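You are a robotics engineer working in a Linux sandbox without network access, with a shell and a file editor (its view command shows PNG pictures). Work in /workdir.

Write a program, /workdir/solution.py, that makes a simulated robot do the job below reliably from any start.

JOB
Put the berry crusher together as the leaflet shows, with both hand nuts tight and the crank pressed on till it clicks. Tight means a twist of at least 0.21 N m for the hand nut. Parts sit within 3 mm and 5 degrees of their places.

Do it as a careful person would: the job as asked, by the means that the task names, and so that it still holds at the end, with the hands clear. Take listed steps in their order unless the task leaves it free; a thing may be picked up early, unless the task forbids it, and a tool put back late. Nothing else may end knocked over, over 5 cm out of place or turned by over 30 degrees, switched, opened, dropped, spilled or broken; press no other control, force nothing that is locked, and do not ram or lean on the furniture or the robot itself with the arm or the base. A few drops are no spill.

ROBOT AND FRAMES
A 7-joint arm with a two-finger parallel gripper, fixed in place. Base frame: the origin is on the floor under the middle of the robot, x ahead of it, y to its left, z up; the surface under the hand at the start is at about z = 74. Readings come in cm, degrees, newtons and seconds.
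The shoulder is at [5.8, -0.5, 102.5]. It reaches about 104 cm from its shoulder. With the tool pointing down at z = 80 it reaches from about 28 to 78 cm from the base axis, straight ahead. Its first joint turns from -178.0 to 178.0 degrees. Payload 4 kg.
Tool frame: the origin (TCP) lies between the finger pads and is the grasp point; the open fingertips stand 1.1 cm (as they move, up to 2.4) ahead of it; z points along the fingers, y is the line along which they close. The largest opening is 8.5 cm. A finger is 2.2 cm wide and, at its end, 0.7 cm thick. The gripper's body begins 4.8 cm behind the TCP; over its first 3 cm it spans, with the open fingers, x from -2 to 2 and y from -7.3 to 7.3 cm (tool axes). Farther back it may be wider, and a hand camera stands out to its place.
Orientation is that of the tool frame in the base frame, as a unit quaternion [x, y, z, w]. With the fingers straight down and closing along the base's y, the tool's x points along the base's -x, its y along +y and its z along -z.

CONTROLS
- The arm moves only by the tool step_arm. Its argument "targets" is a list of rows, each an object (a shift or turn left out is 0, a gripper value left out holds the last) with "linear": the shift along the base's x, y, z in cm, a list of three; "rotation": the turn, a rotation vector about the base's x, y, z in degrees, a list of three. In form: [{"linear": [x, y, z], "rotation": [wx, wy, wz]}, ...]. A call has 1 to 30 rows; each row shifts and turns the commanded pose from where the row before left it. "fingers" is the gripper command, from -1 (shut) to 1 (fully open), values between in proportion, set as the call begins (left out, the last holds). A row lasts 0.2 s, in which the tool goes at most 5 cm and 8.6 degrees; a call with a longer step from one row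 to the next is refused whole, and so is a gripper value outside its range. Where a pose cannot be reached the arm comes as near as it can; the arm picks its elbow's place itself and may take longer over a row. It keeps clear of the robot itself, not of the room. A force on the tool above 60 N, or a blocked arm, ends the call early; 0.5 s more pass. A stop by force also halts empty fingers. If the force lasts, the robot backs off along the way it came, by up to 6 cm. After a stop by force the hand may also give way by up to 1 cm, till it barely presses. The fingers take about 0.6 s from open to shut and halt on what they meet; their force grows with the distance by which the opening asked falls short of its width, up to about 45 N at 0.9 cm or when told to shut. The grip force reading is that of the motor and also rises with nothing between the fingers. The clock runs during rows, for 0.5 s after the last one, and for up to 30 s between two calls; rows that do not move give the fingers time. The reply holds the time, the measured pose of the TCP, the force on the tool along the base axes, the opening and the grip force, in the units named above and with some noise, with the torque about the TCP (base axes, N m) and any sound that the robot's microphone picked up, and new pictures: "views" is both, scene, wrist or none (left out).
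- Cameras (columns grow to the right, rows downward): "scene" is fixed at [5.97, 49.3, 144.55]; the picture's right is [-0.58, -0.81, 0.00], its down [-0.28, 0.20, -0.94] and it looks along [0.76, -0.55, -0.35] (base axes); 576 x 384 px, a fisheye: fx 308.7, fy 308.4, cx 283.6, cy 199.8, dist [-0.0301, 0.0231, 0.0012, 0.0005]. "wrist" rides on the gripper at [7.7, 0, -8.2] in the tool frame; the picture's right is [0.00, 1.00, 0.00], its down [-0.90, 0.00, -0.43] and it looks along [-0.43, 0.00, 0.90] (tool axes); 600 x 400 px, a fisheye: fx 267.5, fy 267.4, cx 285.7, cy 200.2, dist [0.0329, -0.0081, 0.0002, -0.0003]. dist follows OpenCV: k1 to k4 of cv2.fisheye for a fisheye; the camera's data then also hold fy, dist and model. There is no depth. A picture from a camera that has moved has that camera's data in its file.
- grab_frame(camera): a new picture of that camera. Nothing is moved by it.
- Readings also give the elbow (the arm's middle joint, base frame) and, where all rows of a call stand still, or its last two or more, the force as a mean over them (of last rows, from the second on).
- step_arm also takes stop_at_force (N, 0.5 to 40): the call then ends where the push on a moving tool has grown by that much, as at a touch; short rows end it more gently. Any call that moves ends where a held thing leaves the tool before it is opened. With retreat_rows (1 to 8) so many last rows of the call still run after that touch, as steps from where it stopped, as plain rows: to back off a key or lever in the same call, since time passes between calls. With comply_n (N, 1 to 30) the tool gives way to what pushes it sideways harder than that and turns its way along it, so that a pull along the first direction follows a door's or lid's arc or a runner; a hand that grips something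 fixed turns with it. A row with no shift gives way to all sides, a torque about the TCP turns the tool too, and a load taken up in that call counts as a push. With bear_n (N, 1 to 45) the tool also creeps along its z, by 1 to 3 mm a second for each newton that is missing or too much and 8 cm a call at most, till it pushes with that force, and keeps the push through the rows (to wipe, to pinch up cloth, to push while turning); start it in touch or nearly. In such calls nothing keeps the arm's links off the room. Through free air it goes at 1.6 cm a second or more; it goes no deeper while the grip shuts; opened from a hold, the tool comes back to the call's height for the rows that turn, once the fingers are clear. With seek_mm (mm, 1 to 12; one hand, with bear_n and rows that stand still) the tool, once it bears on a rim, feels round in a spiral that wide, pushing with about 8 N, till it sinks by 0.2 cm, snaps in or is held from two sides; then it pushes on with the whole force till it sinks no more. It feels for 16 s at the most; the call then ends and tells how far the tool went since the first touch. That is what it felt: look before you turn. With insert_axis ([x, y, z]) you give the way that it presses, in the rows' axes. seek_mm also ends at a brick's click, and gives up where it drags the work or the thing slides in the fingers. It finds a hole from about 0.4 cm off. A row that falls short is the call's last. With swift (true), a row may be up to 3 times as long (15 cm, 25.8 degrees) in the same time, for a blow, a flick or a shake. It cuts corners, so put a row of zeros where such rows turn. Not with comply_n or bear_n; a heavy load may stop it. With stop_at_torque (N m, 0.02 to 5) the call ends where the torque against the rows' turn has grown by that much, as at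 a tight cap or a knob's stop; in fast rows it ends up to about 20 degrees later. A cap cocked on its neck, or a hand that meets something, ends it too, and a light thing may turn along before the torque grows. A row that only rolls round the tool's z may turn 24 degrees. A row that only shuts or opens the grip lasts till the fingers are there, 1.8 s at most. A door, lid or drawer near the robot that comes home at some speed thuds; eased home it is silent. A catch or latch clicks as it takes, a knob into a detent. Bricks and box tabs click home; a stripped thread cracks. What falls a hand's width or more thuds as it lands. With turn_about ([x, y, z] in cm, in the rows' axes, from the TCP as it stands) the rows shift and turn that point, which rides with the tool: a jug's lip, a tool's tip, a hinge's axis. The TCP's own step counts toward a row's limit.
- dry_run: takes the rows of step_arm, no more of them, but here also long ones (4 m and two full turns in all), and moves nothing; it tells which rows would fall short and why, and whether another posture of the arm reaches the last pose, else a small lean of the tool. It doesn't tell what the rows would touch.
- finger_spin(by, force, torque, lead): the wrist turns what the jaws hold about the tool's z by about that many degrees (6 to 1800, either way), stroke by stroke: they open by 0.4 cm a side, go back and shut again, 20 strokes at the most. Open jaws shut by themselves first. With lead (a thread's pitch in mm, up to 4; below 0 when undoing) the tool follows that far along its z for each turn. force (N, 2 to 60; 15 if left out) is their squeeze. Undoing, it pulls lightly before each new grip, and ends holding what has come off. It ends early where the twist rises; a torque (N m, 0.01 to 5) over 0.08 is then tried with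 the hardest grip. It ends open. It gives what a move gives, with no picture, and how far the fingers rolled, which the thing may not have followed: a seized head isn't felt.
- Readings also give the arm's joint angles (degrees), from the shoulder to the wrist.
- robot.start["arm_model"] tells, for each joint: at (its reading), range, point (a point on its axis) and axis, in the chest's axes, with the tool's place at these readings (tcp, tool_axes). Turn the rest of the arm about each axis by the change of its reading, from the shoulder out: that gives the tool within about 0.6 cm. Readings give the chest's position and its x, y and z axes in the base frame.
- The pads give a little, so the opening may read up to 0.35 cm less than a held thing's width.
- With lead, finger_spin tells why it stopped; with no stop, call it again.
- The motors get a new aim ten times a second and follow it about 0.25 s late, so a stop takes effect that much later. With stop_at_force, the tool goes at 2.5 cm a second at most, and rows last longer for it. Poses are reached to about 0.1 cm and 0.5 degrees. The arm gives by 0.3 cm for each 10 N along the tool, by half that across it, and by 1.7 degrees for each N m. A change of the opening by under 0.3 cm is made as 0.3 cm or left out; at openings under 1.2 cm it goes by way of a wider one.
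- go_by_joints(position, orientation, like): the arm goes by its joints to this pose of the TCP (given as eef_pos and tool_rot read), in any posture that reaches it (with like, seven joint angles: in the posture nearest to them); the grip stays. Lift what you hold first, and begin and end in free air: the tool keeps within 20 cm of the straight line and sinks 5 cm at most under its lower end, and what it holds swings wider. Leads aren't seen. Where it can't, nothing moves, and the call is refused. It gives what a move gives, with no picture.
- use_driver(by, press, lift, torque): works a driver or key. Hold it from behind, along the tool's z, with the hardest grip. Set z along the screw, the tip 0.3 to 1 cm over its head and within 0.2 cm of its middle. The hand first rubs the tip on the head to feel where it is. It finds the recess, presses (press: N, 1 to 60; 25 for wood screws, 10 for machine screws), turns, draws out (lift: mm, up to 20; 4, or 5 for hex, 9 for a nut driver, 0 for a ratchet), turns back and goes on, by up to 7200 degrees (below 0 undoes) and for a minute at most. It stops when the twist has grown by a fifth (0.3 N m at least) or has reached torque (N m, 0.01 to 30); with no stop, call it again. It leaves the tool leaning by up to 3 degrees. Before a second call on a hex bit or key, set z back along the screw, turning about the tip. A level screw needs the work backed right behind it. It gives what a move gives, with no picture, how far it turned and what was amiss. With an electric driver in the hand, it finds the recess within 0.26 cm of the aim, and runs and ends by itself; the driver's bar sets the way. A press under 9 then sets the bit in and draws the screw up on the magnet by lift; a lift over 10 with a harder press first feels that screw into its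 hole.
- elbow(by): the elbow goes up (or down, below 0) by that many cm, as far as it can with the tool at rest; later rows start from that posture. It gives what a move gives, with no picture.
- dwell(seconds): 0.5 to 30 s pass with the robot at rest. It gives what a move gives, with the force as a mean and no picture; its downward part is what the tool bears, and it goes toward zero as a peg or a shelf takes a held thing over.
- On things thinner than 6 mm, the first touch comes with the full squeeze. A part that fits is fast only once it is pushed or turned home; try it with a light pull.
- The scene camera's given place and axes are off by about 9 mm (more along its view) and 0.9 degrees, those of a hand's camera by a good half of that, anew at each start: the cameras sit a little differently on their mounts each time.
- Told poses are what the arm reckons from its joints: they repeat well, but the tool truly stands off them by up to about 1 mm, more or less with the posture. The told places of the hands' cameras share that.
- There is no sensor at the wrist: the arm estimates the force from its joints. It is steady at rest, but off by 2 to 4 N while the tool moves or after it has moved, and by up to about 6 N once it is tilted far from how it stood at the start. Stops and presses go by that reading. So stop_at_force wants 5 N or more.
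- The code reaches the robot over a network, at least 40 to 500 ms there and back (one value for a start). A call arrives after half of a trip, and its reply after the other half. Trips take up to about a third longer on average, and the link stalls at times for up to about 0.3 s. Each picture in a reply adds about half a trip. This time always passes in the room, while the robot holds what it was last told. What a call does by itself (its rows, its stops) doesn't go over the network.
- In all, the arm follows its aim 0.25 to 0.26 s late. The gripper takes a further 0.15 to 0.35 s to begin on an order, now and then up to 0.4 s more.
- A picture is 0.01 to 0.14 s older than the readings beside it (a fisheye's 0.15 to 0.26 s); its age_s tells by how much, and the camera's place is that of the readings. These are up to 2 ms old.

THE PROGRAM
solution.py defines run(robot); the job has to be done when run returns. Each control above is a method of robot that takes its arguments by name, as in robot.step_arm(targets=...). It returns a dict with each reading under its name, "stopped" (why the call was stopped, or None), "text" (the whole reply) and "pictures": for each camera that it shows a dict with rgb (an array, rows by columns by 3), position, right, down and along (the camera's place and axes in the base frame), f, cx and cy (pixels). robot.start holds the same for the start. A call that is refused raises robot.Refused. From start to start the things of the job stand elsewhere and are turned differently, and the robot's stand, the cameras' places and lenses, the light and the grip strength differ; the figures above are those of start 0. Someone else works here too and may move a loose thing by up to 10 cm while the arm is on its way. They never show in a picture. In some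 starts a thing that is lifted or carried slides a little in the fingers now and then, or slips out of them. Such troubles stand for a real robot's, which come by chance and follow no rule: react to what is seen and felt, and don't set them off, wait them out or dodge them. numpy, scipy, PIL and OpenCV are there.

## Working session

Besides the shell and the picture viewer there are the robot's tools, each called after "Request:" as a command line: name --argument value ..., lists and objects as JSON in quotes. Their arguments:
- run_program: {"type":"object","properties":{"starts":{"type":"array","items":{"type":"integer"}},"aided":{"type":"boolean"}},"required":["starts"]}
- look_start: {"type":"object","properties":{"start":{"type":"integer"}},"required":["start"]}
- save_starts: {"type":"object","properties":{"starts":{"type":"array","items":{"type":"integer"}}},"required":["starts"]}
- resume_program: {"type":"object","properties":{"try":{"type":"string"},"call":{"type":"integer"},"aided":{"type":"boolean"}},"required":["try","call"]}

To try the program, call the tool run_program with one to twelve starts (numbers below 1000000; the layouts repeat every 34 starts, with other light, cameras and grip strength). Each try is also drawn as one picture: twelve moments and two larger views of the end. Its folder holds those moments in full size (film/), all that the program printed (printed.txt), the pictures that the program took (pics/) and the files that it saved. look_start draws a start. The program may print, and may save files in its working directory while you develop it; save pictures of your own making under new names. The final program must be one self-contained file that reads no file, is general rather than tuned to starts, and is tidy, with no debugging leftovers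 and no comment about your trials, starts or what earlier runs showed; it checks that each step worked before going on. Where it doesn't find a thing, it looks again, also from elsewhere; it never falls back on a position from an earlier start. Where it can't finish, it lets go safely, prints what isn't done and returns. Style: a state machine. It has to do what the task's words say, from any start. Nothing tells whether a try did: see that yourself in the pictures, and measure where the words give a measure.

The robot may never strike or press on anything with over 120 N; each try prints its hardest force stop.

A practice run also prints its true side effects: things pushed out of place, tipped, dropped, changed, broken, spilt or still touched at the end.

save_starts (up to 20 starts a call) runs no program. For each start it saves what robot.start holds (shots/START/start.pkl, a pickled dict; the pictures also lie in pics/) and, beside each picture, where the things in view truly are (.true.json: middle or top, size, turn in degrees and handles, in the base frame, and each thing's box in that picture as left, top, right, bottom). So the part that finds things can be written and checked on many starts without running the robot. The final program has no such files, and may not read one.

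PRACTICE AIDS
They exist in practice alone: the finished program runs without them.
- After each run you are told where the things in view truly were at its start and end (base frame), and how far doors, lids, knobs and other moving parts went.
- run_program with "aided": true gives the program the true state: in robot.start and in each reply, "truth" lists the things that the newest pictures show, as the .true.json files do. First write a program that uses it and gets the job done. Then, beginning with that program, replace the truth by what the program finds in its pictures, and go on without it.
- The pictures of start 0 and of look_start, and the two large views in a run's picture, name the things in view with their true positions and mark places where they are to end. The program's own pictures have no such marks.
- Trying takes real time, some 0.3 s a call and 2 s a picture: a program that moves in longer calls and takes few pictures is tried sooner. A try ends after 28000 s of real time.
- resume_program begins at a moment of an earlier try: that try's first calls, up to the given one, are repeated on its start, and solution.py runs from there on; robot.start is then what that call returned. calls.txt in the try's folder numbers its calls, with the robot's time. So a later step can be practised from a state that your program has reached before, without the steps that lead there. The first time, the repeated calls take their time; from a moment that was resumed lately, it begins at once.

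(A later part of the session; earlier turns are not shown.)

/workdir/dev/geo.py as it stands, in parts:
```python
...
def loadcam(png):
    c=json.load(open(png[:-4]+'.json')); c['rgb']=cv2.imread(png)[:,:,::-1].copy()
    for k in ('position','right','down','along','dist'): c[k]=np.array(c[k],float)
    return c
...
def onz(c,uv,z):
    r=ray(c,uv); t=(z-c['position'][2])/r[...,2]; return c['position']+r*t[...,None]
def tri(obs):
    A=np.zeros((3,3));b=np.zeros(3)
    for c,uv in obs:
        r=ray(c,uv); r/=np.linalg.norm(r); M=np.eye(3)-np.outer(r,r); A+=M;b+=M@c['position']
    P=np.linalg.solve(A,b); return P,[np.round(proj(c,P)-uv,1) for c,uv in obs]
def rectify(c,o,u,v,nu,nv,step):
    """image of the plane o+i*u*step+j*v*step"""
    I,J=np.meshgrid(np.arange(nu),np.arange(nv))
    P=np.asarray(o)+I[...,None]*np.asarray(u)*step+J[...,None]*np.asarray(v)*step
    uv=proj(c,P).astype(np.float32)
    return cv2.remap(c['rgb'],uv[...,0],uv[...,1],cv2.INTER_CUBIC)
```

View /tmp/a.png

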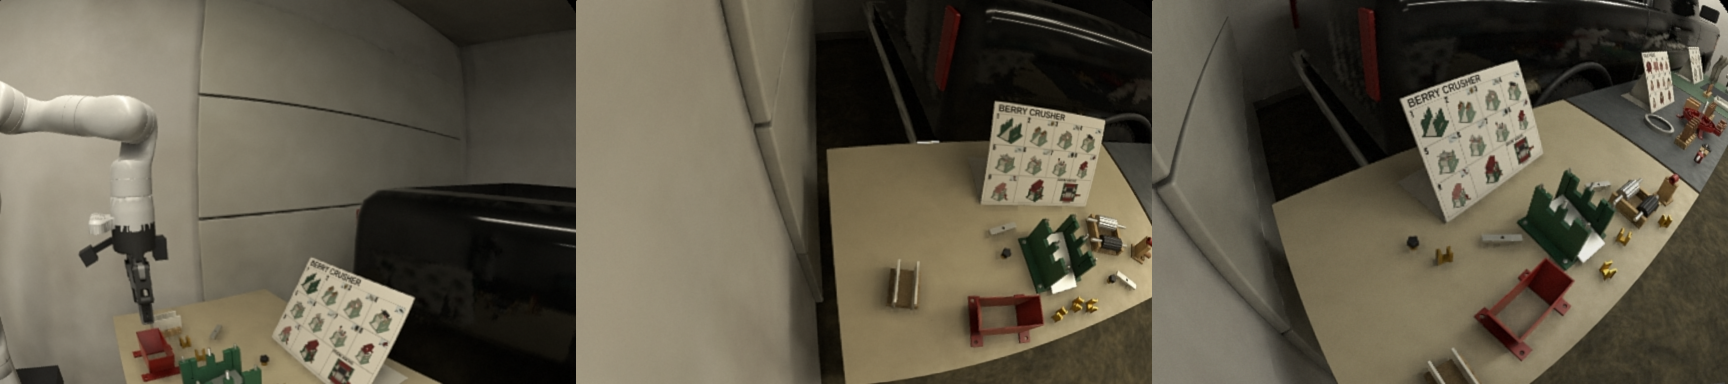

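```bash
cd /workdir; cat > dev/base.py <<'EOF'
import numpy as np, cv2, math
from scipy.spatial.transform import Rotation as Rot
R0=np.array([[-1.,0,0],[0,1,0],[0,0,-1]])
CAM=np.array([7.7,0,-8.2])
def rz(a): return Rot.from_euler('z',a,degrees=True).as_matrix()
def ry(a): return Rot.from_euler('y',a,degrees=True).as_matrix()
def rx(a): return Rot.from_euler('x',a,degrees=True).as_matrix()
class Arm:
    def __init__(s,robot):
        s.r=robot; s.take(robot.start); s.p=s.pos.copy(); s.R=s.rot.copy()
    def take(s,o):
        s.o=o; s.pos=np.array(o['eef_pos']); s.rot=Rot.from_quat(o['tool_rot']).as_matrix(); return o
    def go(s,p,R=None,step=4.0,views=None,**kw):
        p=np.array(p,float); R=s.R if R is None else R
        d=p-s.p; w=Rot.from_matrix(R@s.R.T).as_rotvec(degrees=True)
        n=max(1,int(math.ceil(max(np.linalg.norm(d)/step,np.linalg.norm(w)/8.))))
        rows=[{'linear':list(d/n),'rotation':list(w/n)}]*n
        while rows:
            k=dict(kw)
            if len(rows)<=30 and views: k['views']=views
            o=s.take(s.r.step_arm(targets=rows[:30],**k)); rows=rows[30:]
            if o['stopped']: print('STOP',o['text']); s.p=s.pos.copy(); s.R=s.rot.copy(); return o
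        s.p=p; s.R=R
        return o
    def look(s,cam,R):
        s.go(np.array(cam)-R@CAM,R)
        s.take(s.r.dwell(seconds=0.5))
        o=s.r.grab_frame(camera='wrist')
        print('look',cam,'err',(s.pos-s.p).round(2), s.o['joint angles'])
        return o
EOF
cat dev/base.py > solution.py; cat >> solution.py <<'EOF'
def run(robot):
    a=Arm(robot)
    o=a.look([55,-8,112],ry(-25)@R0)
    print(o['text'],list(o.keys()))
    print(a.o['text'],list(a.o.keys()))
    a.look([62,-18,110],ry(-25)@R0)
    a.look([62,2,110],ry(-25)@R0)
    a.look([53,-8,104],R0)
    a.look([60,-8,104],ry(20)@R0)
    a.look([60,-22,102],rz(90)@R0)
    a.look([60,6,102],rz(-90)@R0)
    a.look([45,-8,102],R0)
EOF
```

```text
(no output)
```

Request:
run_program --starts '[2]' --aided true

```text
start 2: the program ran to its end; ended at 29 s after 24 calls; force stops 0; side effects: none; picture: runs/004_start2/film.png
truly, at the start (base frame, cm): brass bearing middle [58.7, 20.7, 75.7], turned 97.0 degrees; brass bearing middle [60.7, 11.6, 75.7], turned -104.0 degrees; brass bearing middle [72.4, -14.4, 75.7], turned 155.0 degrees; brass bearing middle [47.0, -15.4, 75.7], turned 10.0 degrees; splash board middle [55.1, 34.8, 77.6], turned 7.0 degrees; splash board middle [55.6, 30.5, 77.6], turned 7.0 degrees; long drive roller middle [59.5, -31.5, 77.2], turned 4.0 degrees; black idle roller middle [51.9, -31.0, 77.2], turned 4.0 degrees; keeper bar middle [43.8, -29.0, 74.9], turned -150.0 degrees; keeper bar middle [70.5, 23.2, 74.9], turned 139.0 degrees; red hopper middle [47.8, 15.0, 77.6], turned 2.0 degrees; hand nut middle [71.6, -33.0, 75.3], turned 113.0 degrees; hand nut middle [76.2, 0.7, 75.3], turned 108.0 degrees; red crank middle [50.3, -46.2,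 79.6], turned -86.0 degrees; roller cradle middle [55.7, -30.8, 75.8], turned -86.0 degrees; crank rest middle [50.2, -44.6, 77.9], turned -86.0 degrees
truly, at the end (base frame, cm): brass bearing middle [58.7, 20.7, 75.7], turned 97.0 degrees; brass bearing middle [60.7, 11.6, 75.7], turned -104.0 degrees; brass bearing middle [72.4, -14.4, 75.7], turned 155.0 degrees; brass bearing middle [47.0, -15.4, 75.7], turned 10.0 degrees; splash board middle [55.1, 34.8, 77.6], turned 7.0 degrees; splash board middle [55.6, 30.5, 77.6], turned 7.0 degrees; long drive roller middle [59.5, -31.5, 77.2], turned 4.0 degrees; black idle roller middle [51.9, -31.0, 77.2], turned 4.0 degrees; keeper bar middle [43.8, -29.0, 74.9], turned -150.0 degrees; keeper bar middle [70.5, 23.2, 74.9], turned 139.0 degrees; red hopper middle [47.8, 15.0, 77.6], turned 2.0 degrees; hand nut middle [71.6, -33.0, 75.3], turned 113.0 degrees; hand nut middle [76.2, 0.7, 75.3], turned 108.0 degrees; red crank middle [50.3, -46.2, 79.6], turned -86.0 degrees; roller cradle middle [55.7, -30.8, 75.8], turned -86.0 degrees; crank rest middle [50.2, -44.6, 77.9], turned -86.0 degrees
look [55, -8, 112] err [-0.01 -0.01  0.03] [12.3, 24.3, 35.0, 78.4, -24.6, 58.7, -153.9]
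taken ['stopped', 'text', 'taken', 'truth', 'pictures']
t: 3.0
eef_pos: [65.43, -8.01, 107.85]
tool_rot: [-0.001, 0.976, 0.0, 0.216]
wrist_force: [1.5, 1.3, 0.3]
mean force: [1.53, 1.26, 0.32]
wrist_torque: [0.04, 0.21, -0.05]
width: 8.51
grip_force: 0.1
joint angles: [12.3, 24.3, 35.0, 78.4, -24.6, 58.7, -153.9]
elbow: [23.4, 3.09, 140.71]
chest position: [-0.0, 0.0, 102.49]
chest axes: [[1.0, 0.0, 0.0], [0.0, 1.0, 0.0], [0.0, 0.0, 1.0]] ['stopped', 'text', 't', 'eef_pos', 'tool_rot', 'wrist_force', 'mean force', 'wrist_torque', 'width', 'grip_force', 'joint angles', 'elbow', 'chest position', 'chest axes', 'truth', 'pictures']
look [62, -18, 110] err [ 0.01 -0.02  0.06] [-3.9, 38.1, 32.1, 58.8, -32.9, 66.6, -145.8]
look [62, 2, 110] err [-0.01 -0.02  0.06] [20.9, 34.2, 36.2, 66.8, -25.4, 60.4, -166.0]
look [53, -8, 104] err [-0.02 -0.03  0.06] [10.0, 39.4, 35.4, 71.5, -22.2, 75.6, -155.5]
look [60, -8, 104] err [-0.05  0.04  0.09] [-1.2, 65.0, 32.6, 22.2, -24.5, 115.2, -165.9]
look [60, -22, 102] err [-0.02  0.04  0.06] [-6.6, 38.7, 15.5, 71.7, -10.1, 70.7, -68.0]
look [60, 6, 102] err [-0.16 -2.82 -0.01] [28.3, 77.9, 116.0, 77.8, -82.9, 117.2, -175.2]
look [45, -8, 102] err [-0.2  -2.77 -0.02] [30.0, 56.5, 91.0, 91.2, -56.4, 90.4, -77.4]
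```

```bash
cd /workdir; ls runs/004_start2 runs/004_start2/pics; cat runs/004_start2/calls.txt | head -8;  python3 -c "
import cv2,numpy as np,glob
f=sorted(glob.glob('runs/004_start2/pics/*wrist.png'))[1:]
ims=[cv2.imread(x) for x in f]
while len(ims)%3: ims.append(ims[0]*0)
cv2.imwrite('/tmp/a.png',np.vstack([np.hstack(ims[i*3:i*3+3]) for i in range(len(ims)//3)]))
"
```

```text
runs/004_start2:
calls.txt
film
film.png
pics
printed.txt
solution.py

runs/004_start2/pics:
000_scene.json
000_scene.png
000_wrist.json
000_wrist.png
003_wrist.json
003_wrist.png
007_wrist.json
007_wrist.png
010_wrist.json
010_wrist.png
014_wrist.json
014_wrist.png
017_wrist.json
017_wrist.png
021_wrist.json
021_wrist.png
025_wrist.json
025_wrist.png
029_wrist.json
029_wrist.png
1 1.9 s step_arm
2 3.0 s dwell
3 3.1 s grab_frame
4 4.5 s step_arm
5 5.6 s dwell
6 5.7 s grab_frame
7 7.3 s step_arm
8 8.4 s dwell
```

View /tmp/a.png

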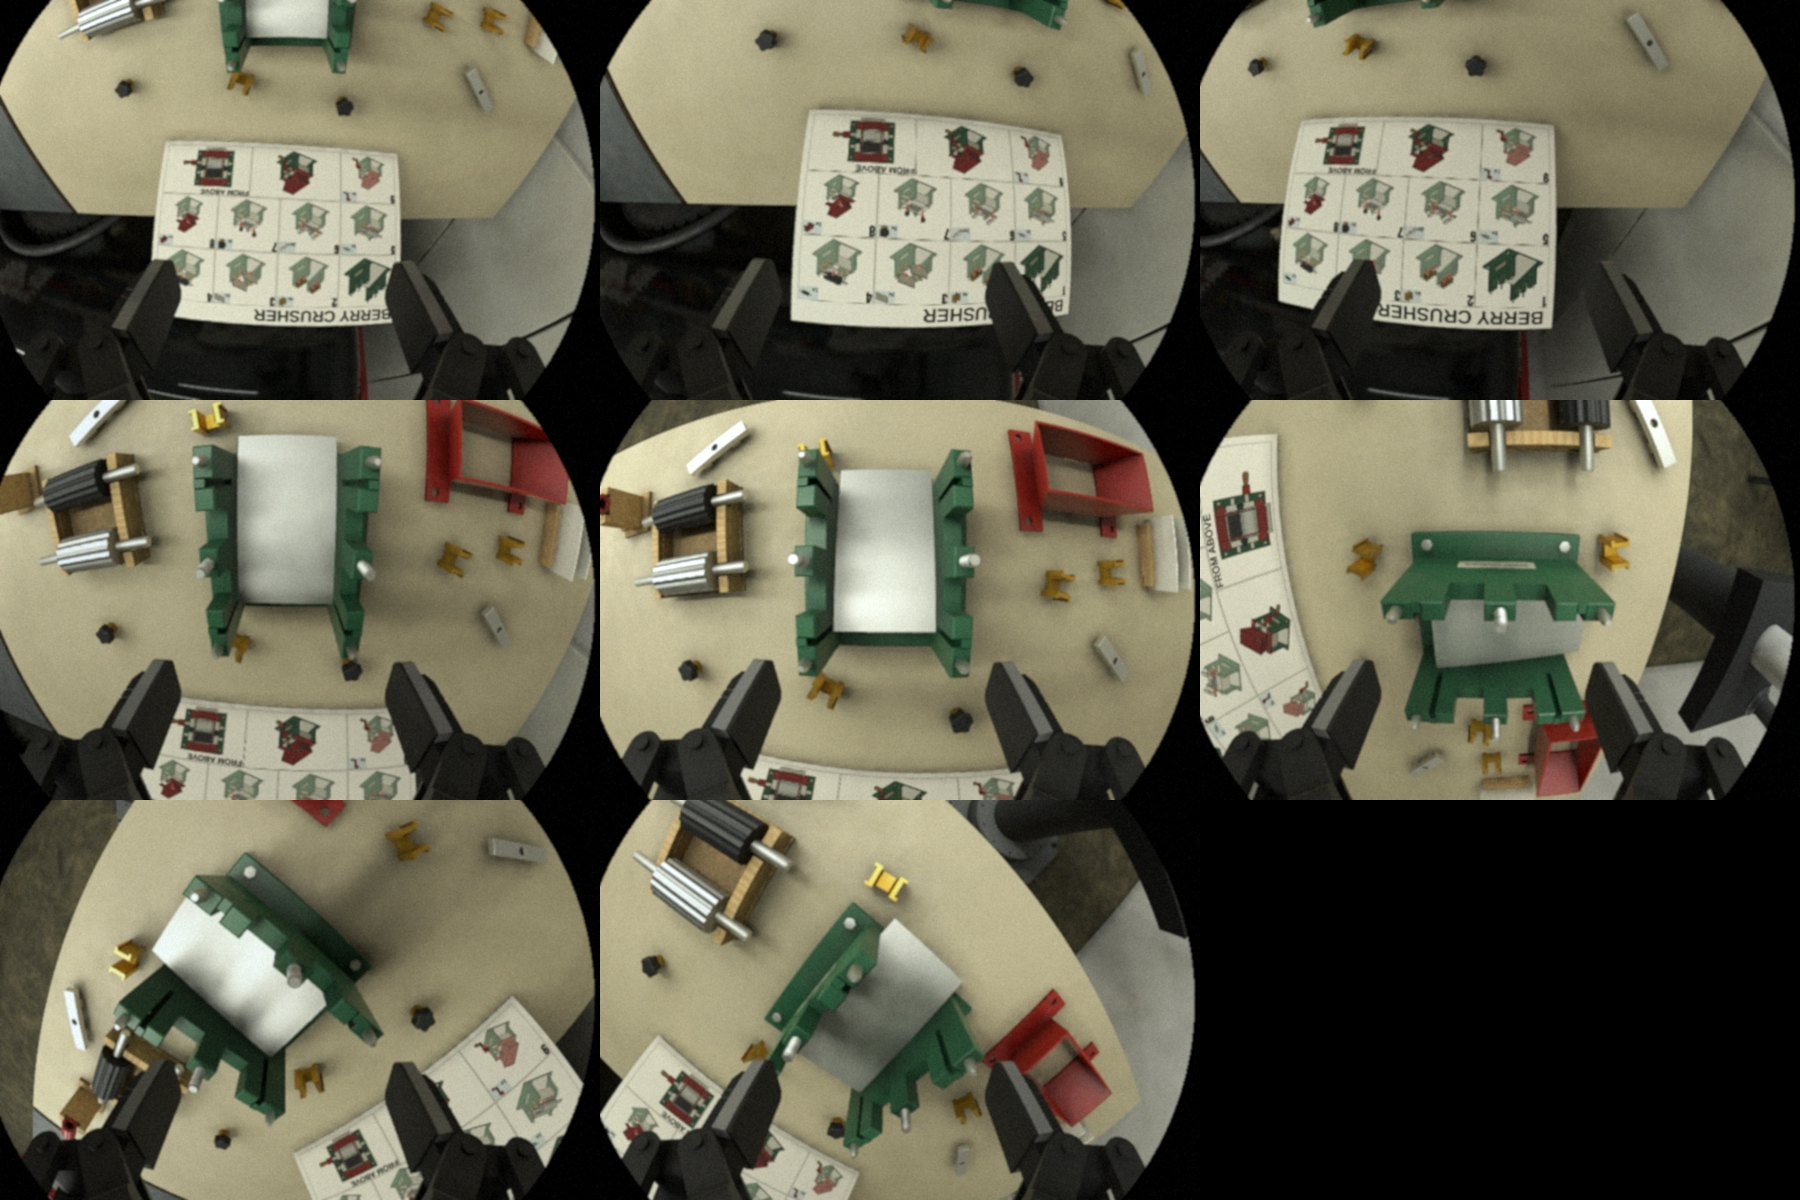

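```bash
cd /workdir; python3 -c "
import sys; sys.path.insert(0,'dev')
from geo import *
d='runs/004_start2/pics/'
a,b,c=[loadcam(d+f'{k:03d}_wrist.png') for k in (3,7,10)]
print(tri([(a,(168,141)),(b,(208,110)),(c,(101,119))]))
print(tri([(a,(398,153)),(b,(461,134)),(c,(354,124))]))
print(tri([(b,(191,320)),(c,(78,302))]))
print(tri([(b,(471,313)),(c,(353,329))]))
"

```

```text
(array([ 82.16676516, -29.4280314 ,  75.68908082]), [array([-1.8, -0.3]), array([ 1.5, -1.1]), array([0.7, 1.4])])
(array([84.89979123, 12.53109232, 75.96554668]), [array([-0.4,  0. ]), array([ 0.2, -0.7]), array([0.3, 0.8])])
(array([ 96.73484549, -30.60221657, 102.0212895 ]), [array([0. , 0.2]), array([ 0. , -0.1])])
(array([ 99.12513976,  11.2386624 , 102.43343722]), [array([-0. , -0.2]), array([0. , 0.2])])
```

```bash
cd /workdir; cat dev/base.py > solution.py; cat >> solution.py <<'EOF'
def run(robot):
    a=Arm(robot)
    o=np.array([82.2,-29.4,75.7]); u=np.array([2.6,42,0.3]); u/=np.linalg.norm(u); v=np.array([14.4,-1.2,26.4]); v/=np.linalg.norm(v)
    n=np.cross(v,u); n/=np.linalg.norm(n); print(n)
    a.look([60,-8,112],ry(-25)@R0)
    for vv,pitch in ((23,-35),(14,-35)):
        for uu in ((5,15,26,37) if vv==23 else (37,26,15,5)):
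            a.look(o+u*uu+v*vv+n*15,rz(4)@ry(pitch)@R0)
    for uu in (9,22,36):
        a.look(o+u*uu+v*10+n*14.5,rz(4)@ry(-18)@R0)
    a.look([60,-8,112],ry(-25)@R0)
EOF
```

```text
(no output)
```

Request:
run_program --starts '[2]'

```text
start 2: the program ran to its end; ended at 40 s after 39 calls; force stops 0; side effects: none; picture: runs/005_start2/film.png
truly, at the start (base frame, cm): brass bearing middle [58.7, 20.7, 75.7], turned 97.0 degrees; brass bearing middle [60.7, 11.6, 75.7], turned -104.0 degrees; brass bearing middle [72.4, -14.4, 75.7], turned 155.0 degrees; brass bearing middle [47.0, -15.4, 75.7], turned 10.0 degrees; splash board middle [55.1, 34.8, 77.6], turned 7.0 degrees; splash board middle [55.6, 30.5, 77.6], turned 7.0 degrees; long drive roller middle [59.5, -31.5, 77.2], turned 4.0 degrees; black idle roller middle [51.9, -31.0, 77.2], turned 4.0 degrees; keeper bar middle [43.8, -29.0, 74.9], turned -150.0 degrees; keeper bar middle [70.5, 23.2, 74.9], turned 139.0 degrees; red hopper middle [47.8, 15.0, 77.6], turned 2.0 degrees; hand nut middle [71.6, -33.0, 75.3], turned 113.0 degrees; hand nut middle [76.2, 0.7, 75.3], turned 108.0 degrees; red crank middle [50.3, -46.2, 79.6], turned -86.0 degrees; roller cradle middle [55.7, -30.8, 75.8], turned -86.0 degrees; crank rest middle [50.2, -44.6, 77.9], turned -86.0 degrees
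truly, at the end (base frame, cm): brass bearing middle [58.7, 20.7, 75.7], turned 97.0 degrees; brass bearing middle [60.7, 11.6, 75.7], turned -104.0 degrees; brass bearing middle [72.4, -14.4, 75.7], turned 155.0 degrees; brass bearing middle [47.0, -15.4, 75.7], turned 10.0 degrees; splash board middle [55.1, 34.8, 77.6], turned 7.0 degrees; splash board middle [55.6, 30.5, 77.6], turned 7.0 degrees; long drive roller middle [59.5, -31.5, 77.2], turned 4.0 degrees; black idle roller middle [51.9, -31.0, 77.2], turned 4.0 degrees; keeper bar middle [43.8, -29.0, 74.9], turned -150.0 degrees; keeper bar middle [70.5, 23.2, 74.9], turned 139.0 degrees; red hopper middle [47.8, 15.0, 77.6], turned 2.0 degrees; hand nut middle [71.6, -33.0, 75.3], turned 113.0 degrees; hand nut middle [76.2, 0.7, 75.3], turned 108.0 degrees; red crank middle [50.3, -46.2, 79.6], turned -86.0 degrees; leaflet middle [94.3, -9.1, 87.3], turned -94.0 degrees; roller cradle middle [55.7, -30.8, 75.8], turned -86.0 degrees
[-0.8757904   0.05078694  0.48001235]
look [60, -8, 112] err [-0.03  0.05  0.04] [9.9, 31.5, 34.7, 67.2, -27.2, 63.3, -155.5]
look [ 80.37690922 -24.56494587 103.11137167] err [-2.75  1.96  0.87] [-18.8, 69.1, 27.9, 1.8, -40.3, 77.7, -157.9]
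look [ 80.99475838 -14.58430561 103.18266196] err [-2.71  1.98  0.84] [-5.3, 59.0, 28.2, 26.9, -36.9, 65.0, -156.9]
look [ 81.67439246  -3.60560132 103.26108128] err [-2.67  2.02  0.9 ] [5.3, 57.9, 30.6, 29.7, -33.7, 62.6, -165.7]
look [ 82.35402653   7.37310298 103.33950059] err [-2.68  2.    0.85] [15.2, 62.9, 48.9, 21.2, -46.0, 68.4, -175.5]
look [78.04778453  7.73195648 95.44472359] err [-2.74  1.99  0.91] [25.3, 57.0, 45.4, 54.1, -47.6, 48.1, -161.6]
look [77.36815046 -3.24674782 95.36630427] err [-2.72  2.18  0.87] [15.2, 54.1, 40.5, 58.7, -50.1, 46.7, -148.6]
look [ 76.68851638 -14.22545211  95.28788495] err [-2.71  2.17  0.79] [4.0, 54.5, 38.4, 57.1, -53.9, 49.7, -137.8]
look [ 76.07066722 -24.20609237  95.21659467] err [-2.68  2.07  0.93] [-7.6, 57.3, 36.0, 49.3, -54.8, 55.1, -132.5]
look [ 74.84181675 -20.07973929  91.49631483] err [-2.7   2.04  0.86] [-5.1, 66.9, 41.2, 33.4, -45.6, 72.1, -148.6]
look [75.64502066 -7.10490695 91.5889922 ] err [-2.72  2.02  0.87] [8.1, 64.6, 43.6, 40.4, -45.4, 68.6, -156.2]
look [76.51000948  6.86798943 91.6887986 ] err [-2.67  2.06  0.88] [17.9, 67.2, 44.7, 33.5, -42.9, 70.9, -171.1]
look [60, -8, 112] err [-2.68  2.05  0.81] [22.6, 31.0, 52.5, 72.3, -35.1, 66.1, -151.4]
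```

```bash
cd /workdir; python3 -c "
import sys,glob; sys.path.insert(0,'dev')
from geo import *
f=sorted(glob.glob('runs/005_start2/pics/*wrist.png'))[2:]
o=np.array([82.2,-29.4,75.7]); u=np.array([2.6,42,0.3]); u/=np.linalg.norm(u); v=np.array([14.4,-1.2,26.4]); v/=np.linalg.norm(v)
cs=[loadcam(x) for x in f]
spec=[(3,37,22),(2,26,22),(1,15.5,22),(0,5,22),(4,37,13.5),(5,26,13.5),(6,15.5,13.5),(7,5,13.5),(10,37,4.5),(9,23,4.5),(8,9,4.5)]
ims=[]
for k,uu,vv in spec:
    W=12.5;H=10.5;st=0.02
    ims.append(rectify(cs[k],o+u*(uu+W/2)+v*(vv+H/2),-u,-v,int(W/st),int(H/st),st)[:,:,::-1])
ims.append(ims[0]*0)
cv2.imwrite('/tmp/a.png',np.vstack([np.hstack(ims[0:3]),np.hstack(ims[3:6])]))
cv2.imwrite('/tmp/b.png',np.vstack([np.hstack(ims[6:9]),np.hstack(ims[9:12])]))
"

```

```text
(no output)
```

View /tmp/a.png

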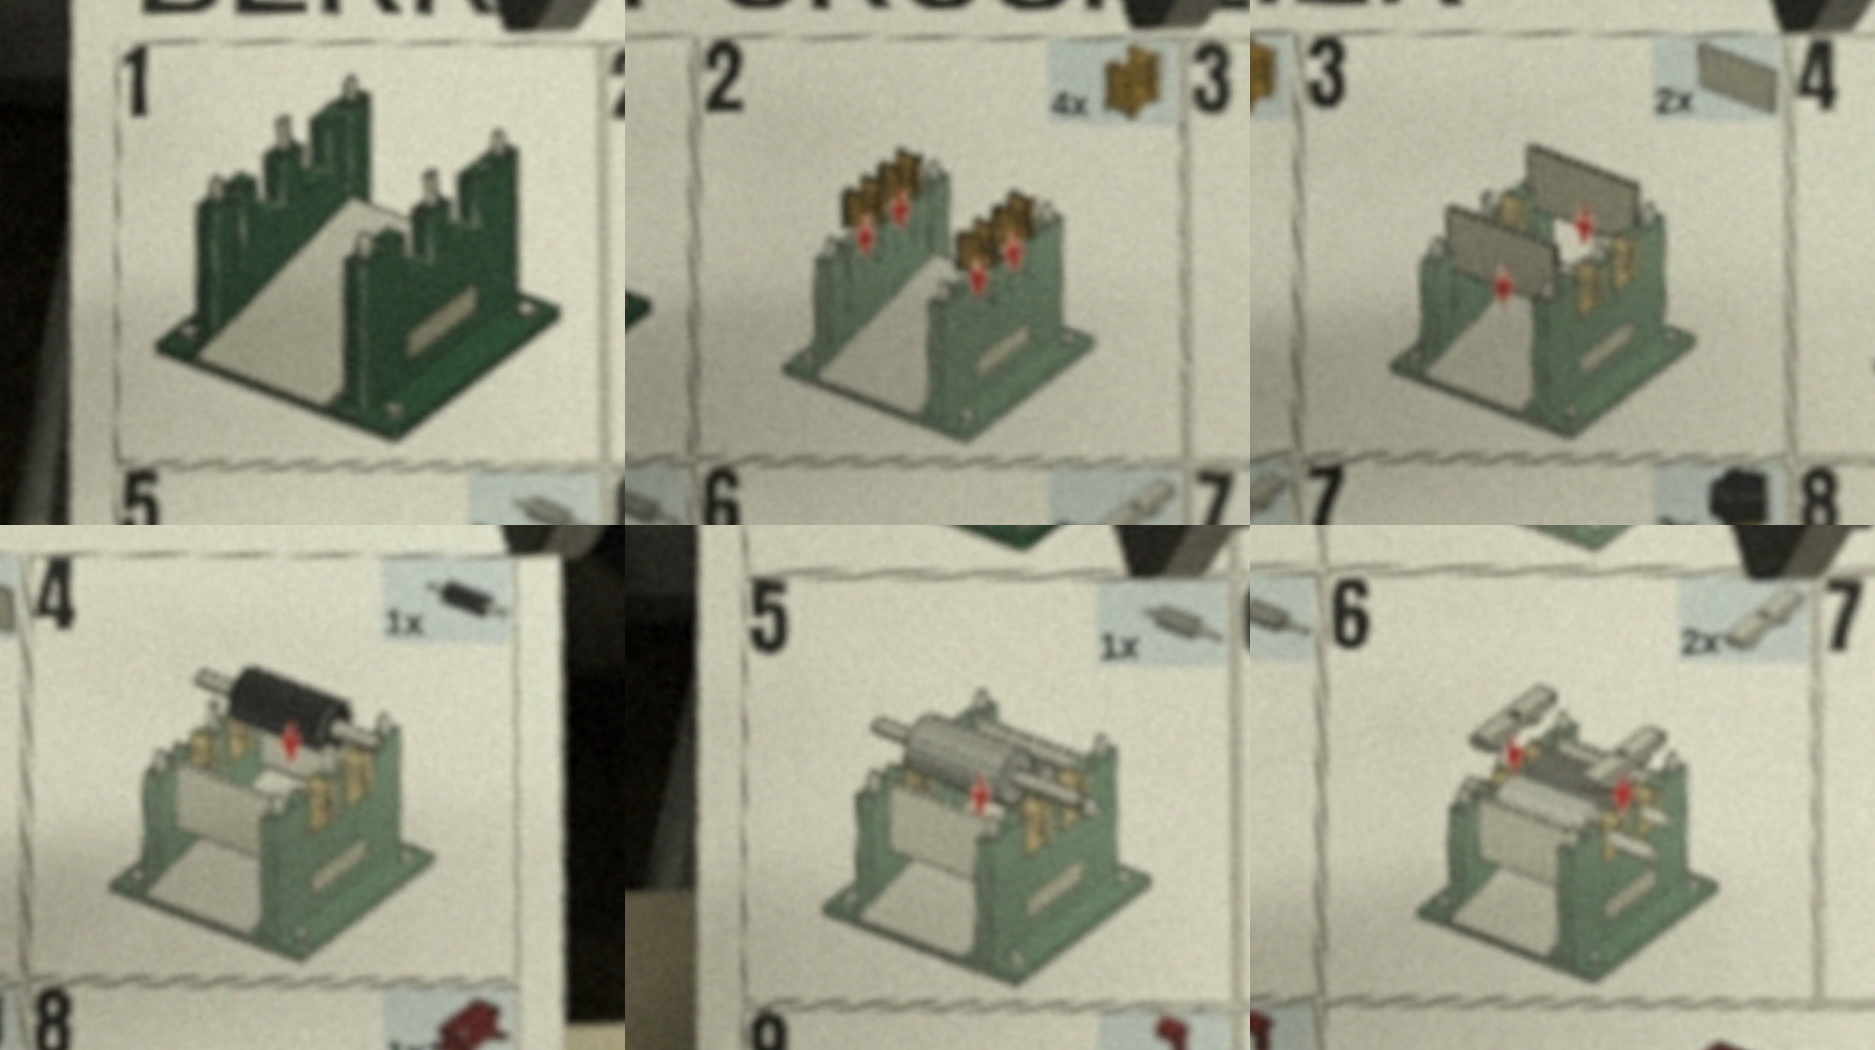

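View /tmp/b.png

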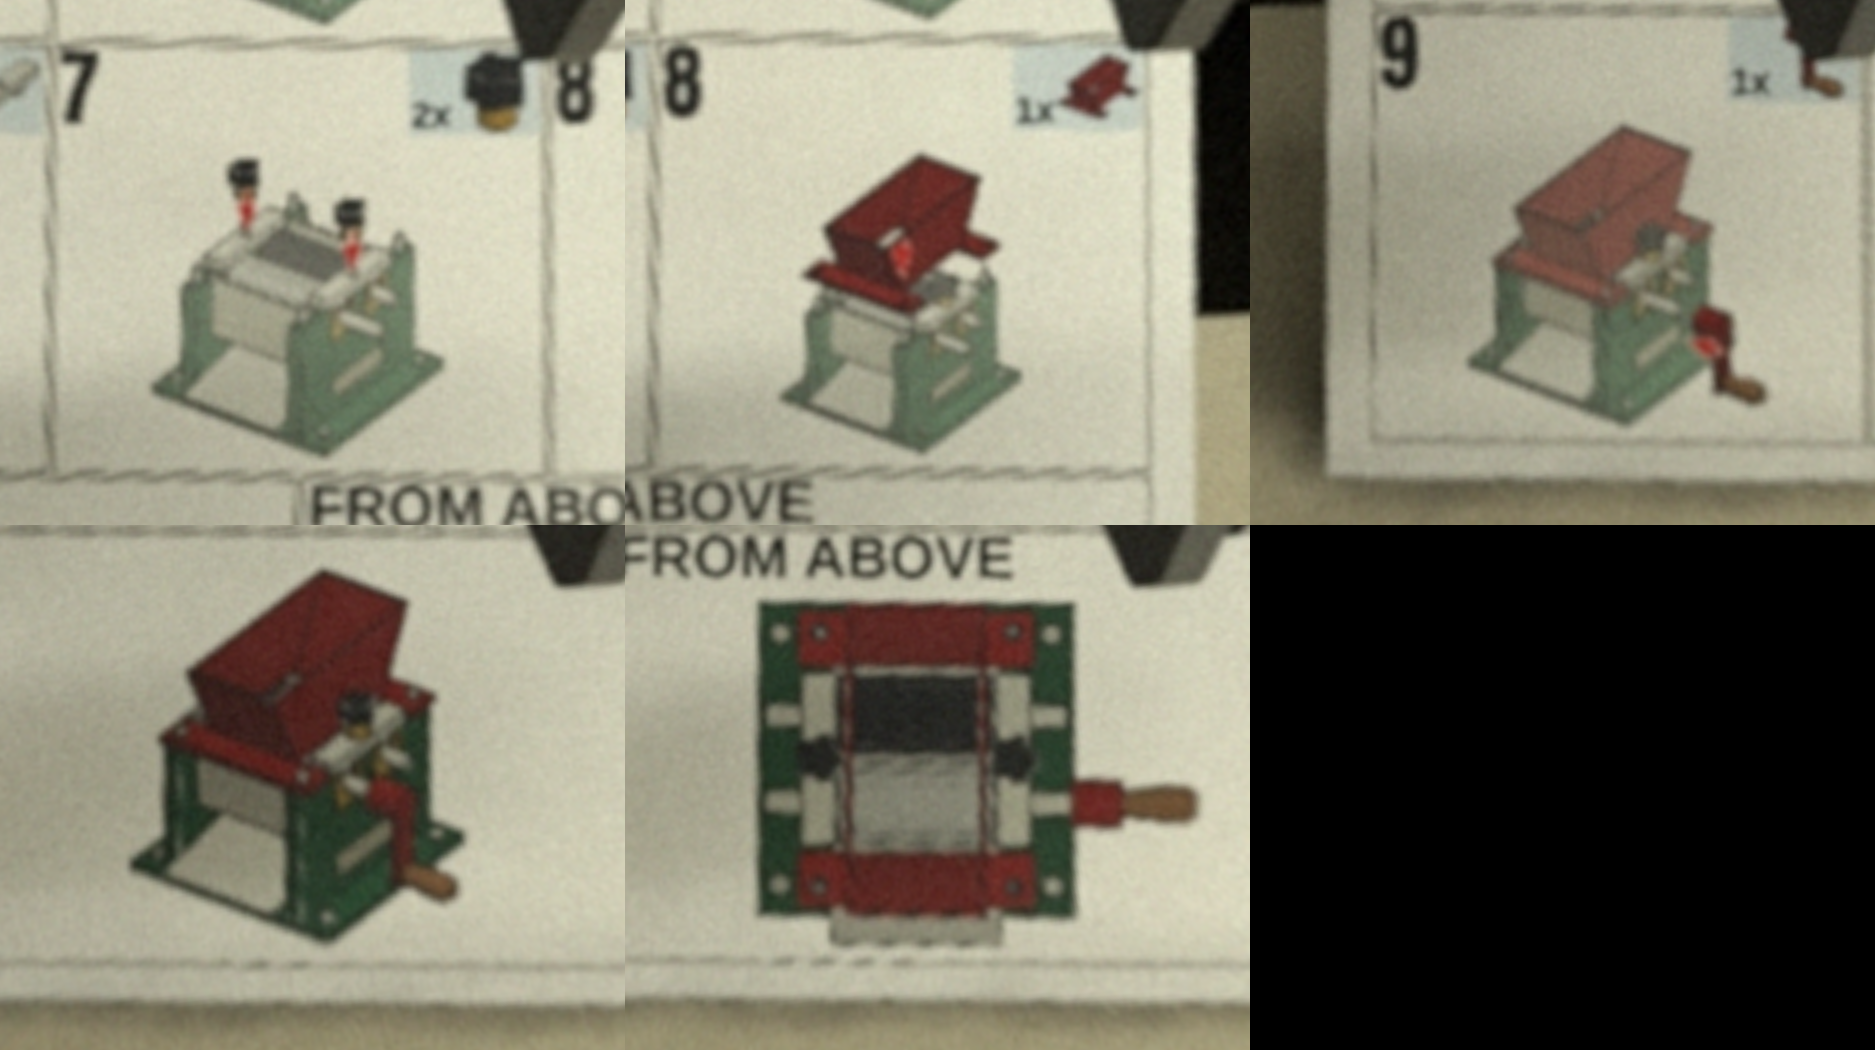

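```bash
cd /workdir
python3 -c "
import pickle,numpy as np,json
from scipy.spatial.transform import Rotation as Rot
np.set_printoptions(suppress=True,linewidth=200)
for s in range(34):
    d=pickle.load(open(f'shots/{s}/start.pkl','rb')); c=d['pictures']['wrist']
    R=Rot.from_quat(d['tool_rot']).as_matrix()
    print(s,(R.T@(c['position']-d['eef_pos'])).round(2),(R.T@c['along']).round(3),(R.T@c['right']).round(3),c['f'],c['fy'],c['cx'],c['cy'],c['dist'],d['joint angles'])
"
```

```text
0 [ 7.66 -0.05 -8.28] [-0.431  0.002  0.903] [ 0.002  1.    -0.001] 267.5 267.4 285.7 200.2 [ 0.0329 -0.0081  0.0002 -0.0003] [-19.8, 26.6, 25.2, 75.2, -11.1, 80.5, -135.5]
1 [ 7.62 -0.07 -8.3 ] [-0.432 -0.001  0.902] [-0.001  1.     0.   ] 267.5 267.4 285.7 200.2 [ 0.0329 -0.0081  0.0002 -0.0003] [22.8, 26.5, -17.4, 70.6, 7.7, 84.0, 140.7]
2 [ 7.76  0.01 -8.25] [-0.429 -0.003  0.903] [-0.001  1.     0.003] 267.5 267.4 285.7 200.2 [ 0.0329 -0.0081  0.0002 -0.0003] [9.9, 14.4, 39.9, 89.0, -9.4, 79.9, -149.3]
3 [ 7.79  0.   -8.28] [-0.43  -0.001  0.903] [-0.  1.  0.] 267.5 267.4 285.7 200.2 [ 0.0329 -0.0081  0.0002 -0.0003] [48.4, 14.3, 1.4, 79.8, -0.4, 86.0, 133.0]
4 [ 7.68 -0.06 -8.29] [-0.431 -0.     0.902] [0.001 1.    0.001] 267.5 267.4 285.7 200.2 [ 0.0329 -0.0081  0.0002 -0.0003] [-4.0, 15.3, 29.0, 78.7, -7.3, 87.8, -147.6]
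5 [ 7.69 -0.08 -8.27] [-0.431 -0.002  0.902] [-0.     1.     0.002] 267.5 267.4 285.7 200.2 [ 0.0329 -0.0081  0.0002 -0.0003] [10.8, 12.9, 35.8, 78.5, -7.5, 91.0, -155.8]
6 [ 7.74  0.09 -8.29] [-0.431  0.001  0.902] [-0.001  1.    -0.002] 267.5 267.4 285.7 200.2 [ 0.0329 -0.0081  0.0002 -0.0003] [86.0, 7.3, 0.0, 81.8, 0.0, 90.9, 94.0]
7 [ 7.73 -0.03 -8.24] [-0.43   0.001  0.903] [ 0.001  1.    -0.001] 267.5 267.4 285.7 200.2 [ 0.0329 -0.0081  0.0002 -0.0003] [46.8, 32.5, 92.5, 87.8, -32.5, 93.2, -135.8]
8 [ 7.65  0.06 -8.31] [-0.431  0.002  0.902] [-0.001  1.    -0.002] 267.5 267.4 285.7 200.2 [ 0.0329 -0.0081  0.0002 -0.0003] [13.6, 1.4, -12.8, 89.4, 0.4, 89.3, 153.7]
9 [ 7.65 -0.06 -8.28] [-0.429 -0.     0.903] [-0.  1.  0.] 267.5 267.4 285.7 200.2 [ 0.0329 -0.0081  0.0002 -0.0003] [12.0, 1.3, -12.9, 89.9, 0.3, 88.9, 155.1]
10 [ 7.6  -0.03 -8.3 ] [-0.43  -0.002  0.903] [-0.002  1.     0.001] 267.5 267.4 285.7 200.2 [ 0.0329 -0.0081  0.0002 -0.0003] [38.9, 11.7, -0.2, 75.5, 0.0, 92.7, 140.9]
11 [ 7.77 -0.04 -8.32] [-0.431 -0.002  0.902] [-0.002  1.     0.001] 267.5 267.4 285.7 200.2 [ 0.0329 -0.0081  0.0002 -0.0003] [47.8, 2.7, -0.8, 90.3, 0.0, 87.0, 131.3]
12 [ 7.74 -0.03 -8.26] [-0.43   0.001  0.903] [ 0.001  1.    -0.   ] 267.5 267.4 285.7 200.2 [ 0.0329 -0.0081  0.0002 -0.0003] [-50.8, 35.9, -92.8, 85.9, 36.0, 95.0, 141.0]
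13 [ 7.78 -0.02 -8.3 ] [-0.432 -0.     0.902] [-0.  1.  0.] 267.5 267.4 285.7 200.2 [ 0.0329 -0.0081  0.0002 -0.0003] [-28.9, 26.0, 19.6, 69.3, -8.3, 86.0, -132.6]
14 [ 7.62  0.05 -8.3 ] [-0.43  -0.001  0.903] [0.    1.    0.001] 267.5 267.4 285.7 200.2 [ 0.0329 -0.0081  0.0002 -0.0003] [13.2, 14.4, -23.7, 80.3, 5.7, 86.6, 143.3]
15 [ 7.67 -0.07 -8.22] [-0.43   0.001  0.903] [-0.001  1.    -0.001] 267.5 267.4 285.7 200.2 [ 0.0329 -0.0081  0.0002 -0.0003] [1.7, 13.2, 31.1, 86.0, -6.8, 82.6, -150.3]
16 [ 7.6  -0.08 -8.12] [-0.43   0.     0.903] [-0.001  1.    -0.001] 267.5 267.4 285.7 200.2 [ 0.0329 -0.0081  0.0002 -0.0003] [-19.1, 26.3, 28.0, 70.4, -12.0, 86.0, -134.6]
17 [ 7.65 -0.06 -8.32] [-0.429  0.001  0.903] [ 0.001  1.    -0.001] 267.5 267.4 285.7 200.2 [ 0.0329 -0.0081  0.0002 -0.0003] [-19.5, 26.3, 25.6, 67.2, -11.1, 88.7, -137.0]
18 [ 7.64  0.   -8.24] [-0.431  0.001  0.903] [ 0.001  1.    -0.001] 267.5 267.4 285.7 200.2 [ 0.0329 -0.0081  0.0002 -0.0003] [45.3, 33.1, 91.2, 90.9, -33.2, 89.9, -133.7]
19 [ 7.75  0.1  -8.32] [-0.43   0.001  0.903] [ 0.     1.    -0.001] 267.5 267.4 285.7 200.2 [ 0.0329 -0.0081  0.0002 -0.0003] [50.9, 14.4, 2.3, 79.1, -0.6, 86.6, 131.3]
20 [ 7.62  0.04 -8.26] [-0.43  -0.001  0.903] [-0.     1.     0.001] 267.5 267.4 285.7 200.2 [ 0.0329 -0.0081  0.0002 -0.0003] [-0.5, 13.6, 35.8, 83.0, -8.0, 86.0, -143.9]
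21 [ 7.7  -0.06 -8.29] [-0.431 -0.     0.903] [0.001 1.    0.   ] 267.5 267.4 285.7 200.2 [ 0.0329 -0.0081  0.0002 -0.0003] [-41.1, 33.2, -84.6, 81.3, 33.3, 94.3, 140.3]
22 [ 7.63  0.02 -8.27] [-0.429 -0.001  0.903] [-0.001  1.     0.   ] 267.5 267.4 285.7 200.2 [ 0.0329 -0.0081  0.0002 -0.0003] [34.7, 14.2, -9.2, 80.9, 2.3, 85.2, 136.1]
23 [ 7.63 -0.05 -8.23] [-0.431  0.002  0.902] [ 0.001  1.    -0.002] 267.5 267.4 285.7 200.2 [ 0.0329 -0.0081  0.0002 -0.0003] [-6.6, 12.4, 20.8, 75.5, -4.4, 92.9, -153.2]
24 [ 7.75  0.02 -8.28] [-0.429 -0.     0.903] [-0.  1.  0.] 267.5 267.4 285.7 200.2 [ 0.0329 -0.0081  0.0002 -0.0003] [7.0, 17.8, 31.8, 77.6, -9.3, 87.2, -155.9]
25 [ 7.73 -0.07 -8.32] [-0.43  -0.002  0.903] [-0.     1.     0.001] 267.5 267.4 285.7 200.2 [ 0.0329 -0.0081  0.0002 -0.0003] [6.7, 13.9, 29.3, 83.4, -6.8, 84.5, -157.5]
26 [ 7.76 -0.01 -8.29] [-0.43   0.001  0.903] [-0.001  1.    -0.001] 267.5 267.4 285.7 200.2 [ 0.0329 -0.0081  0.0002 -0.0003] [36.7, 13.5, -2.8, 73.9, 0.7, 92.5, 140.6]
27 [ 7.76 -0.03 -8.29] [-0.431 -0.001  0.902] [0.001 1.    0.001] 267.5 267.4 285.7 200.2 [ 0.0329 -0.0081  0.0002 -0.0003] [16.5, 12.8, 36.6, 81.2, -7.5, 88.5, -160.5]
28 [ 7.76  0.02 -8.25] [-0.43   0.     0.903] [0.001 1.    0.   ] 267.5 267.4 285.7 200.2 [ 0.0329 -0.0081  0.0002 -0.0003] [0.5, 12.7, 30.2, 78.6, -6.4, 90.4, -150.9]
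29 [ 7.76  0.   -8.29] [-0.43  -0.001  0.903] [-0.001  1.     0.001] 267.5 267.4 285.7 200.2 [ 0.0329 -0.0081  0.0002 -0.0003] [19.2, 26.9, -20.4, 71.8, 9.1, 82.9, 141.2]
30 [ 7.68  0.06 -8.26] [-0.429  0.     0.903] [-0.001  1.    -0.   ] 267.5 267.4 285.7 200.2 [ 0.0329 -0.0081  0.0002 -0.0003] [48.0, 33.0, 93.3, 88.3, -33.1, 93.1, -136.6]
31 [ 7.77 -0.01 -8.3 ] [-0.431 -0.001  0.902] [-0.002  1.     0.001] 267.5 267.4 285.7 200.2 [ 0.0329 -0.0081  0.0002 -0.0003] [-32.2, 13.7, 11.8, 81.9, -2.8, 84.7, -135.9]
32 [ 7.76 -0.03 -8.32] [-0.43   0.001  0.903] [ 0.001  1.    -0.001] 267.5 267.4 285.7 200.2 [ 0.0329 -0.0081  0.0002 -0.0003] [-14.7, 13.6, 29.5, 79.5, -6.7, 88.4, -136.2]
33 [ 7.62  0.03 -8.27] [-0.43   0.002  0.903] [ 0.     1.    -0.001] 267.5 267.4 285.7 200.2 [ 0.0329 -0.0081  0.0002 -0.0003] [-30.3, 24.5, -66.6, 86.1, 22.6, 84.0, 143.2]
```

```bash
cd /workdir; python3 -c "
import cv2,numpy as np
ims=[cv2.imread(f'/workdir/shots/{s}/pics/000_wrist.png')[220:400,60:520] for s in range(12)]
ims=[(255*(i/255.)**0.6).astype(np.uint8) for i in ims]
cv2.imwrite('/tmp/a.png',np.vstack([np.hstack(ims[i*3:i*3+3]) for i in range(4)]))
for s in range(34):
    g=cv2.imread(f'/workdir/shots/{s}/pics/000_wrist.png',0).astype(np.float32)
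    a=cv2.GaussianBlur(g,(0,0),0.7); m=np.hypot(cv2.Sobel(a,5,1,0),cv2.Sobel(a,5,0,1))[230:330,120:460]; b=cv2.GaussianBlur(g,(0,0),3); m2=np.hypot(cv2.Sobel(b,5,1,0),cv2.Sobel(b,5,0,1))[230:330,120:460]
    print(s,round(np.percentile(m,99)/np.percentile(m2,99),2),round(float(np.median(abs(g-cv2.medianBlur(g,3))[100:300,150:450].mean())),2),end=' | ')
"
```

```text
0 2.75 1.3 | 1 2.6 0.84 | 2 2.3 1.2 | 3 2.23 0.44 | 4 2.72 0.95 | 5 2.68 1.44 | 6 2.57 0.92 | 7 2.2 0.58 | 8 2.8 0.69 | 9 2.78 0.65 | 10 2.61 1.12 | 11 2.82 1.33 | 12 2.22 1.37 | 13 2.58 0.77 | 14 2.24 0.76 | 15 3.08 2.17 | 16 2.88 1.23 | 17 2.71 0.85 | 18 2.58 0.72 | 19 2.48 1.1 | 20 3.03 1.49 | 21 2.22 1.22 | 22 2.17 0.69 | 23 2.35 0.54 | 24 2.53 1.05 | 25 2.77 1.17 | 26 2.49 0.99 | 27 2.77 0.85 | 28 2.4 0.74 | 29 2.14 1.25 | 30 3.09 2.04 | 31 2.52 0.78 | 32 3.0 1.2 | 33 2.44 0.91 | 
```

View /tmp/a.png

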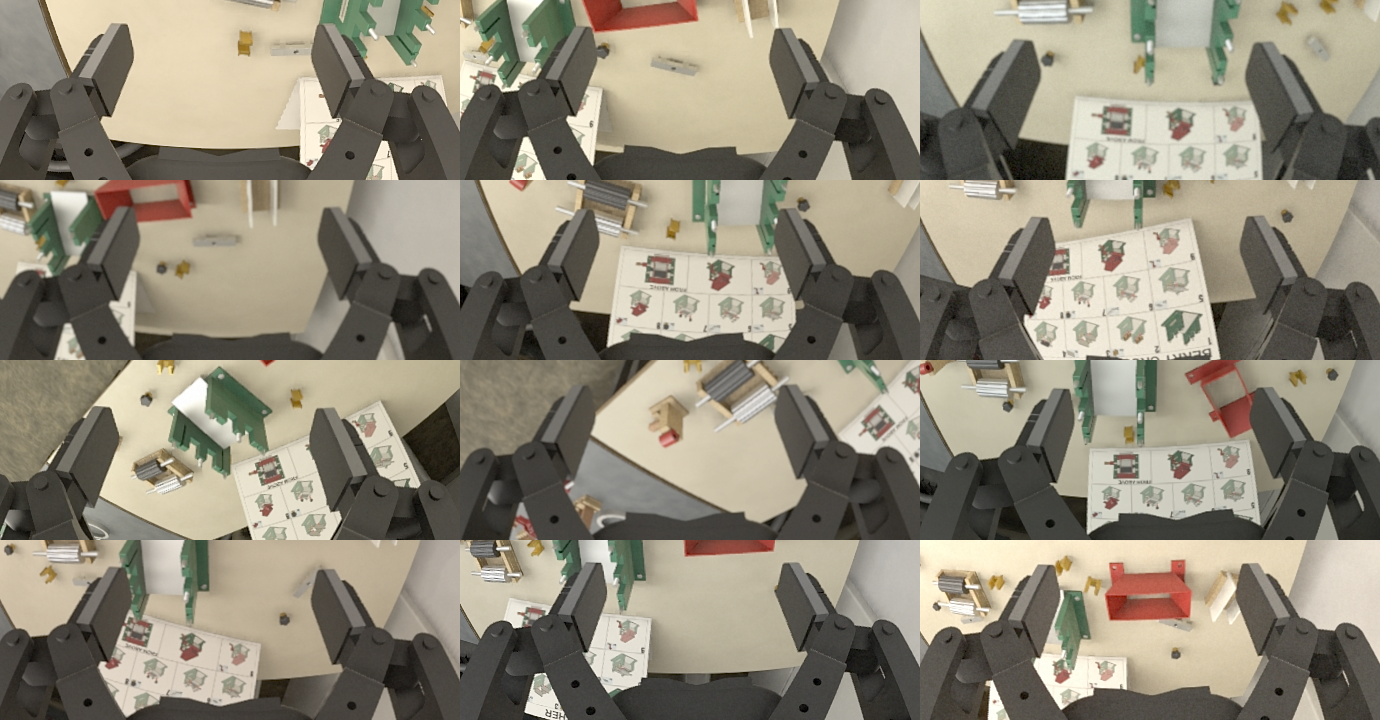

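```bash
cd /workdir; python3 -c "
import sys; sys.path.insert(0,'dev')
from geo import *
th={}
for c in ('wrist','scene'):
    for t in json.load(open(f'shots/9/pics/000_{c}.true.json'))['things']: th[(t['name'],tuple(t['centre']))]=t
for k in sorted(th): print(k,th[k]['yaw'])
c=loadcam('shots/9/pics/000_wrist.png')
for uv in [(186,202),(270,203),(182,270),(268,272)]: print(uv,onz(c,uv,74.5).round(1))
cv2.imwrite('/tmp/a.png',cv2.resize(c['rgb'][100:350,:500,::-1],None,fx=3,fy=3,interpolation=cv2.INTER_CUBIC))
"
```

```text
('black idle roller', (49.3, -21.2, 77.2)) 3.0
('brass bearing', (43.8, -7.2, 75.7)) 76.0
('brass bearing', (45.5, 2.8, 75.7)) -123.0
('brass bearing', (64.5, -29.9, 75.7)) -69.0
('brass bearing', (69.3, -9.4, 75.7)) -86.0
('hand nut', (57.9, -41.0, 75.3)) -166.0
('hand nut', (75.9, 28.6, 75.3)) -120.0
('keeper bar', (64.5, 32.7, 74.9)) -123.0
('keeper bar', (65.9, -18.1, 74.9)) 3.0
('long drive roller', (56.9, -21.8, 77.2)) 3.0
('red crank', (44.4, -40.4, 79.6)) -83.0
('red hopper', (45.6, 23.7, 77.6)) -1.0
('splash board', (47.0, 48.4, 77.6)) 5.0
('splash board', (47.4, 44.0, 77.6)) 5.0
(186, 202) [50.  -6.8 74.5]
(270, 203) [50.2 10.4 74.5]
(182, 270) [ 68.1 -11.4  74.5]
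(268, 272) [67.7  9.4 74.5]
```

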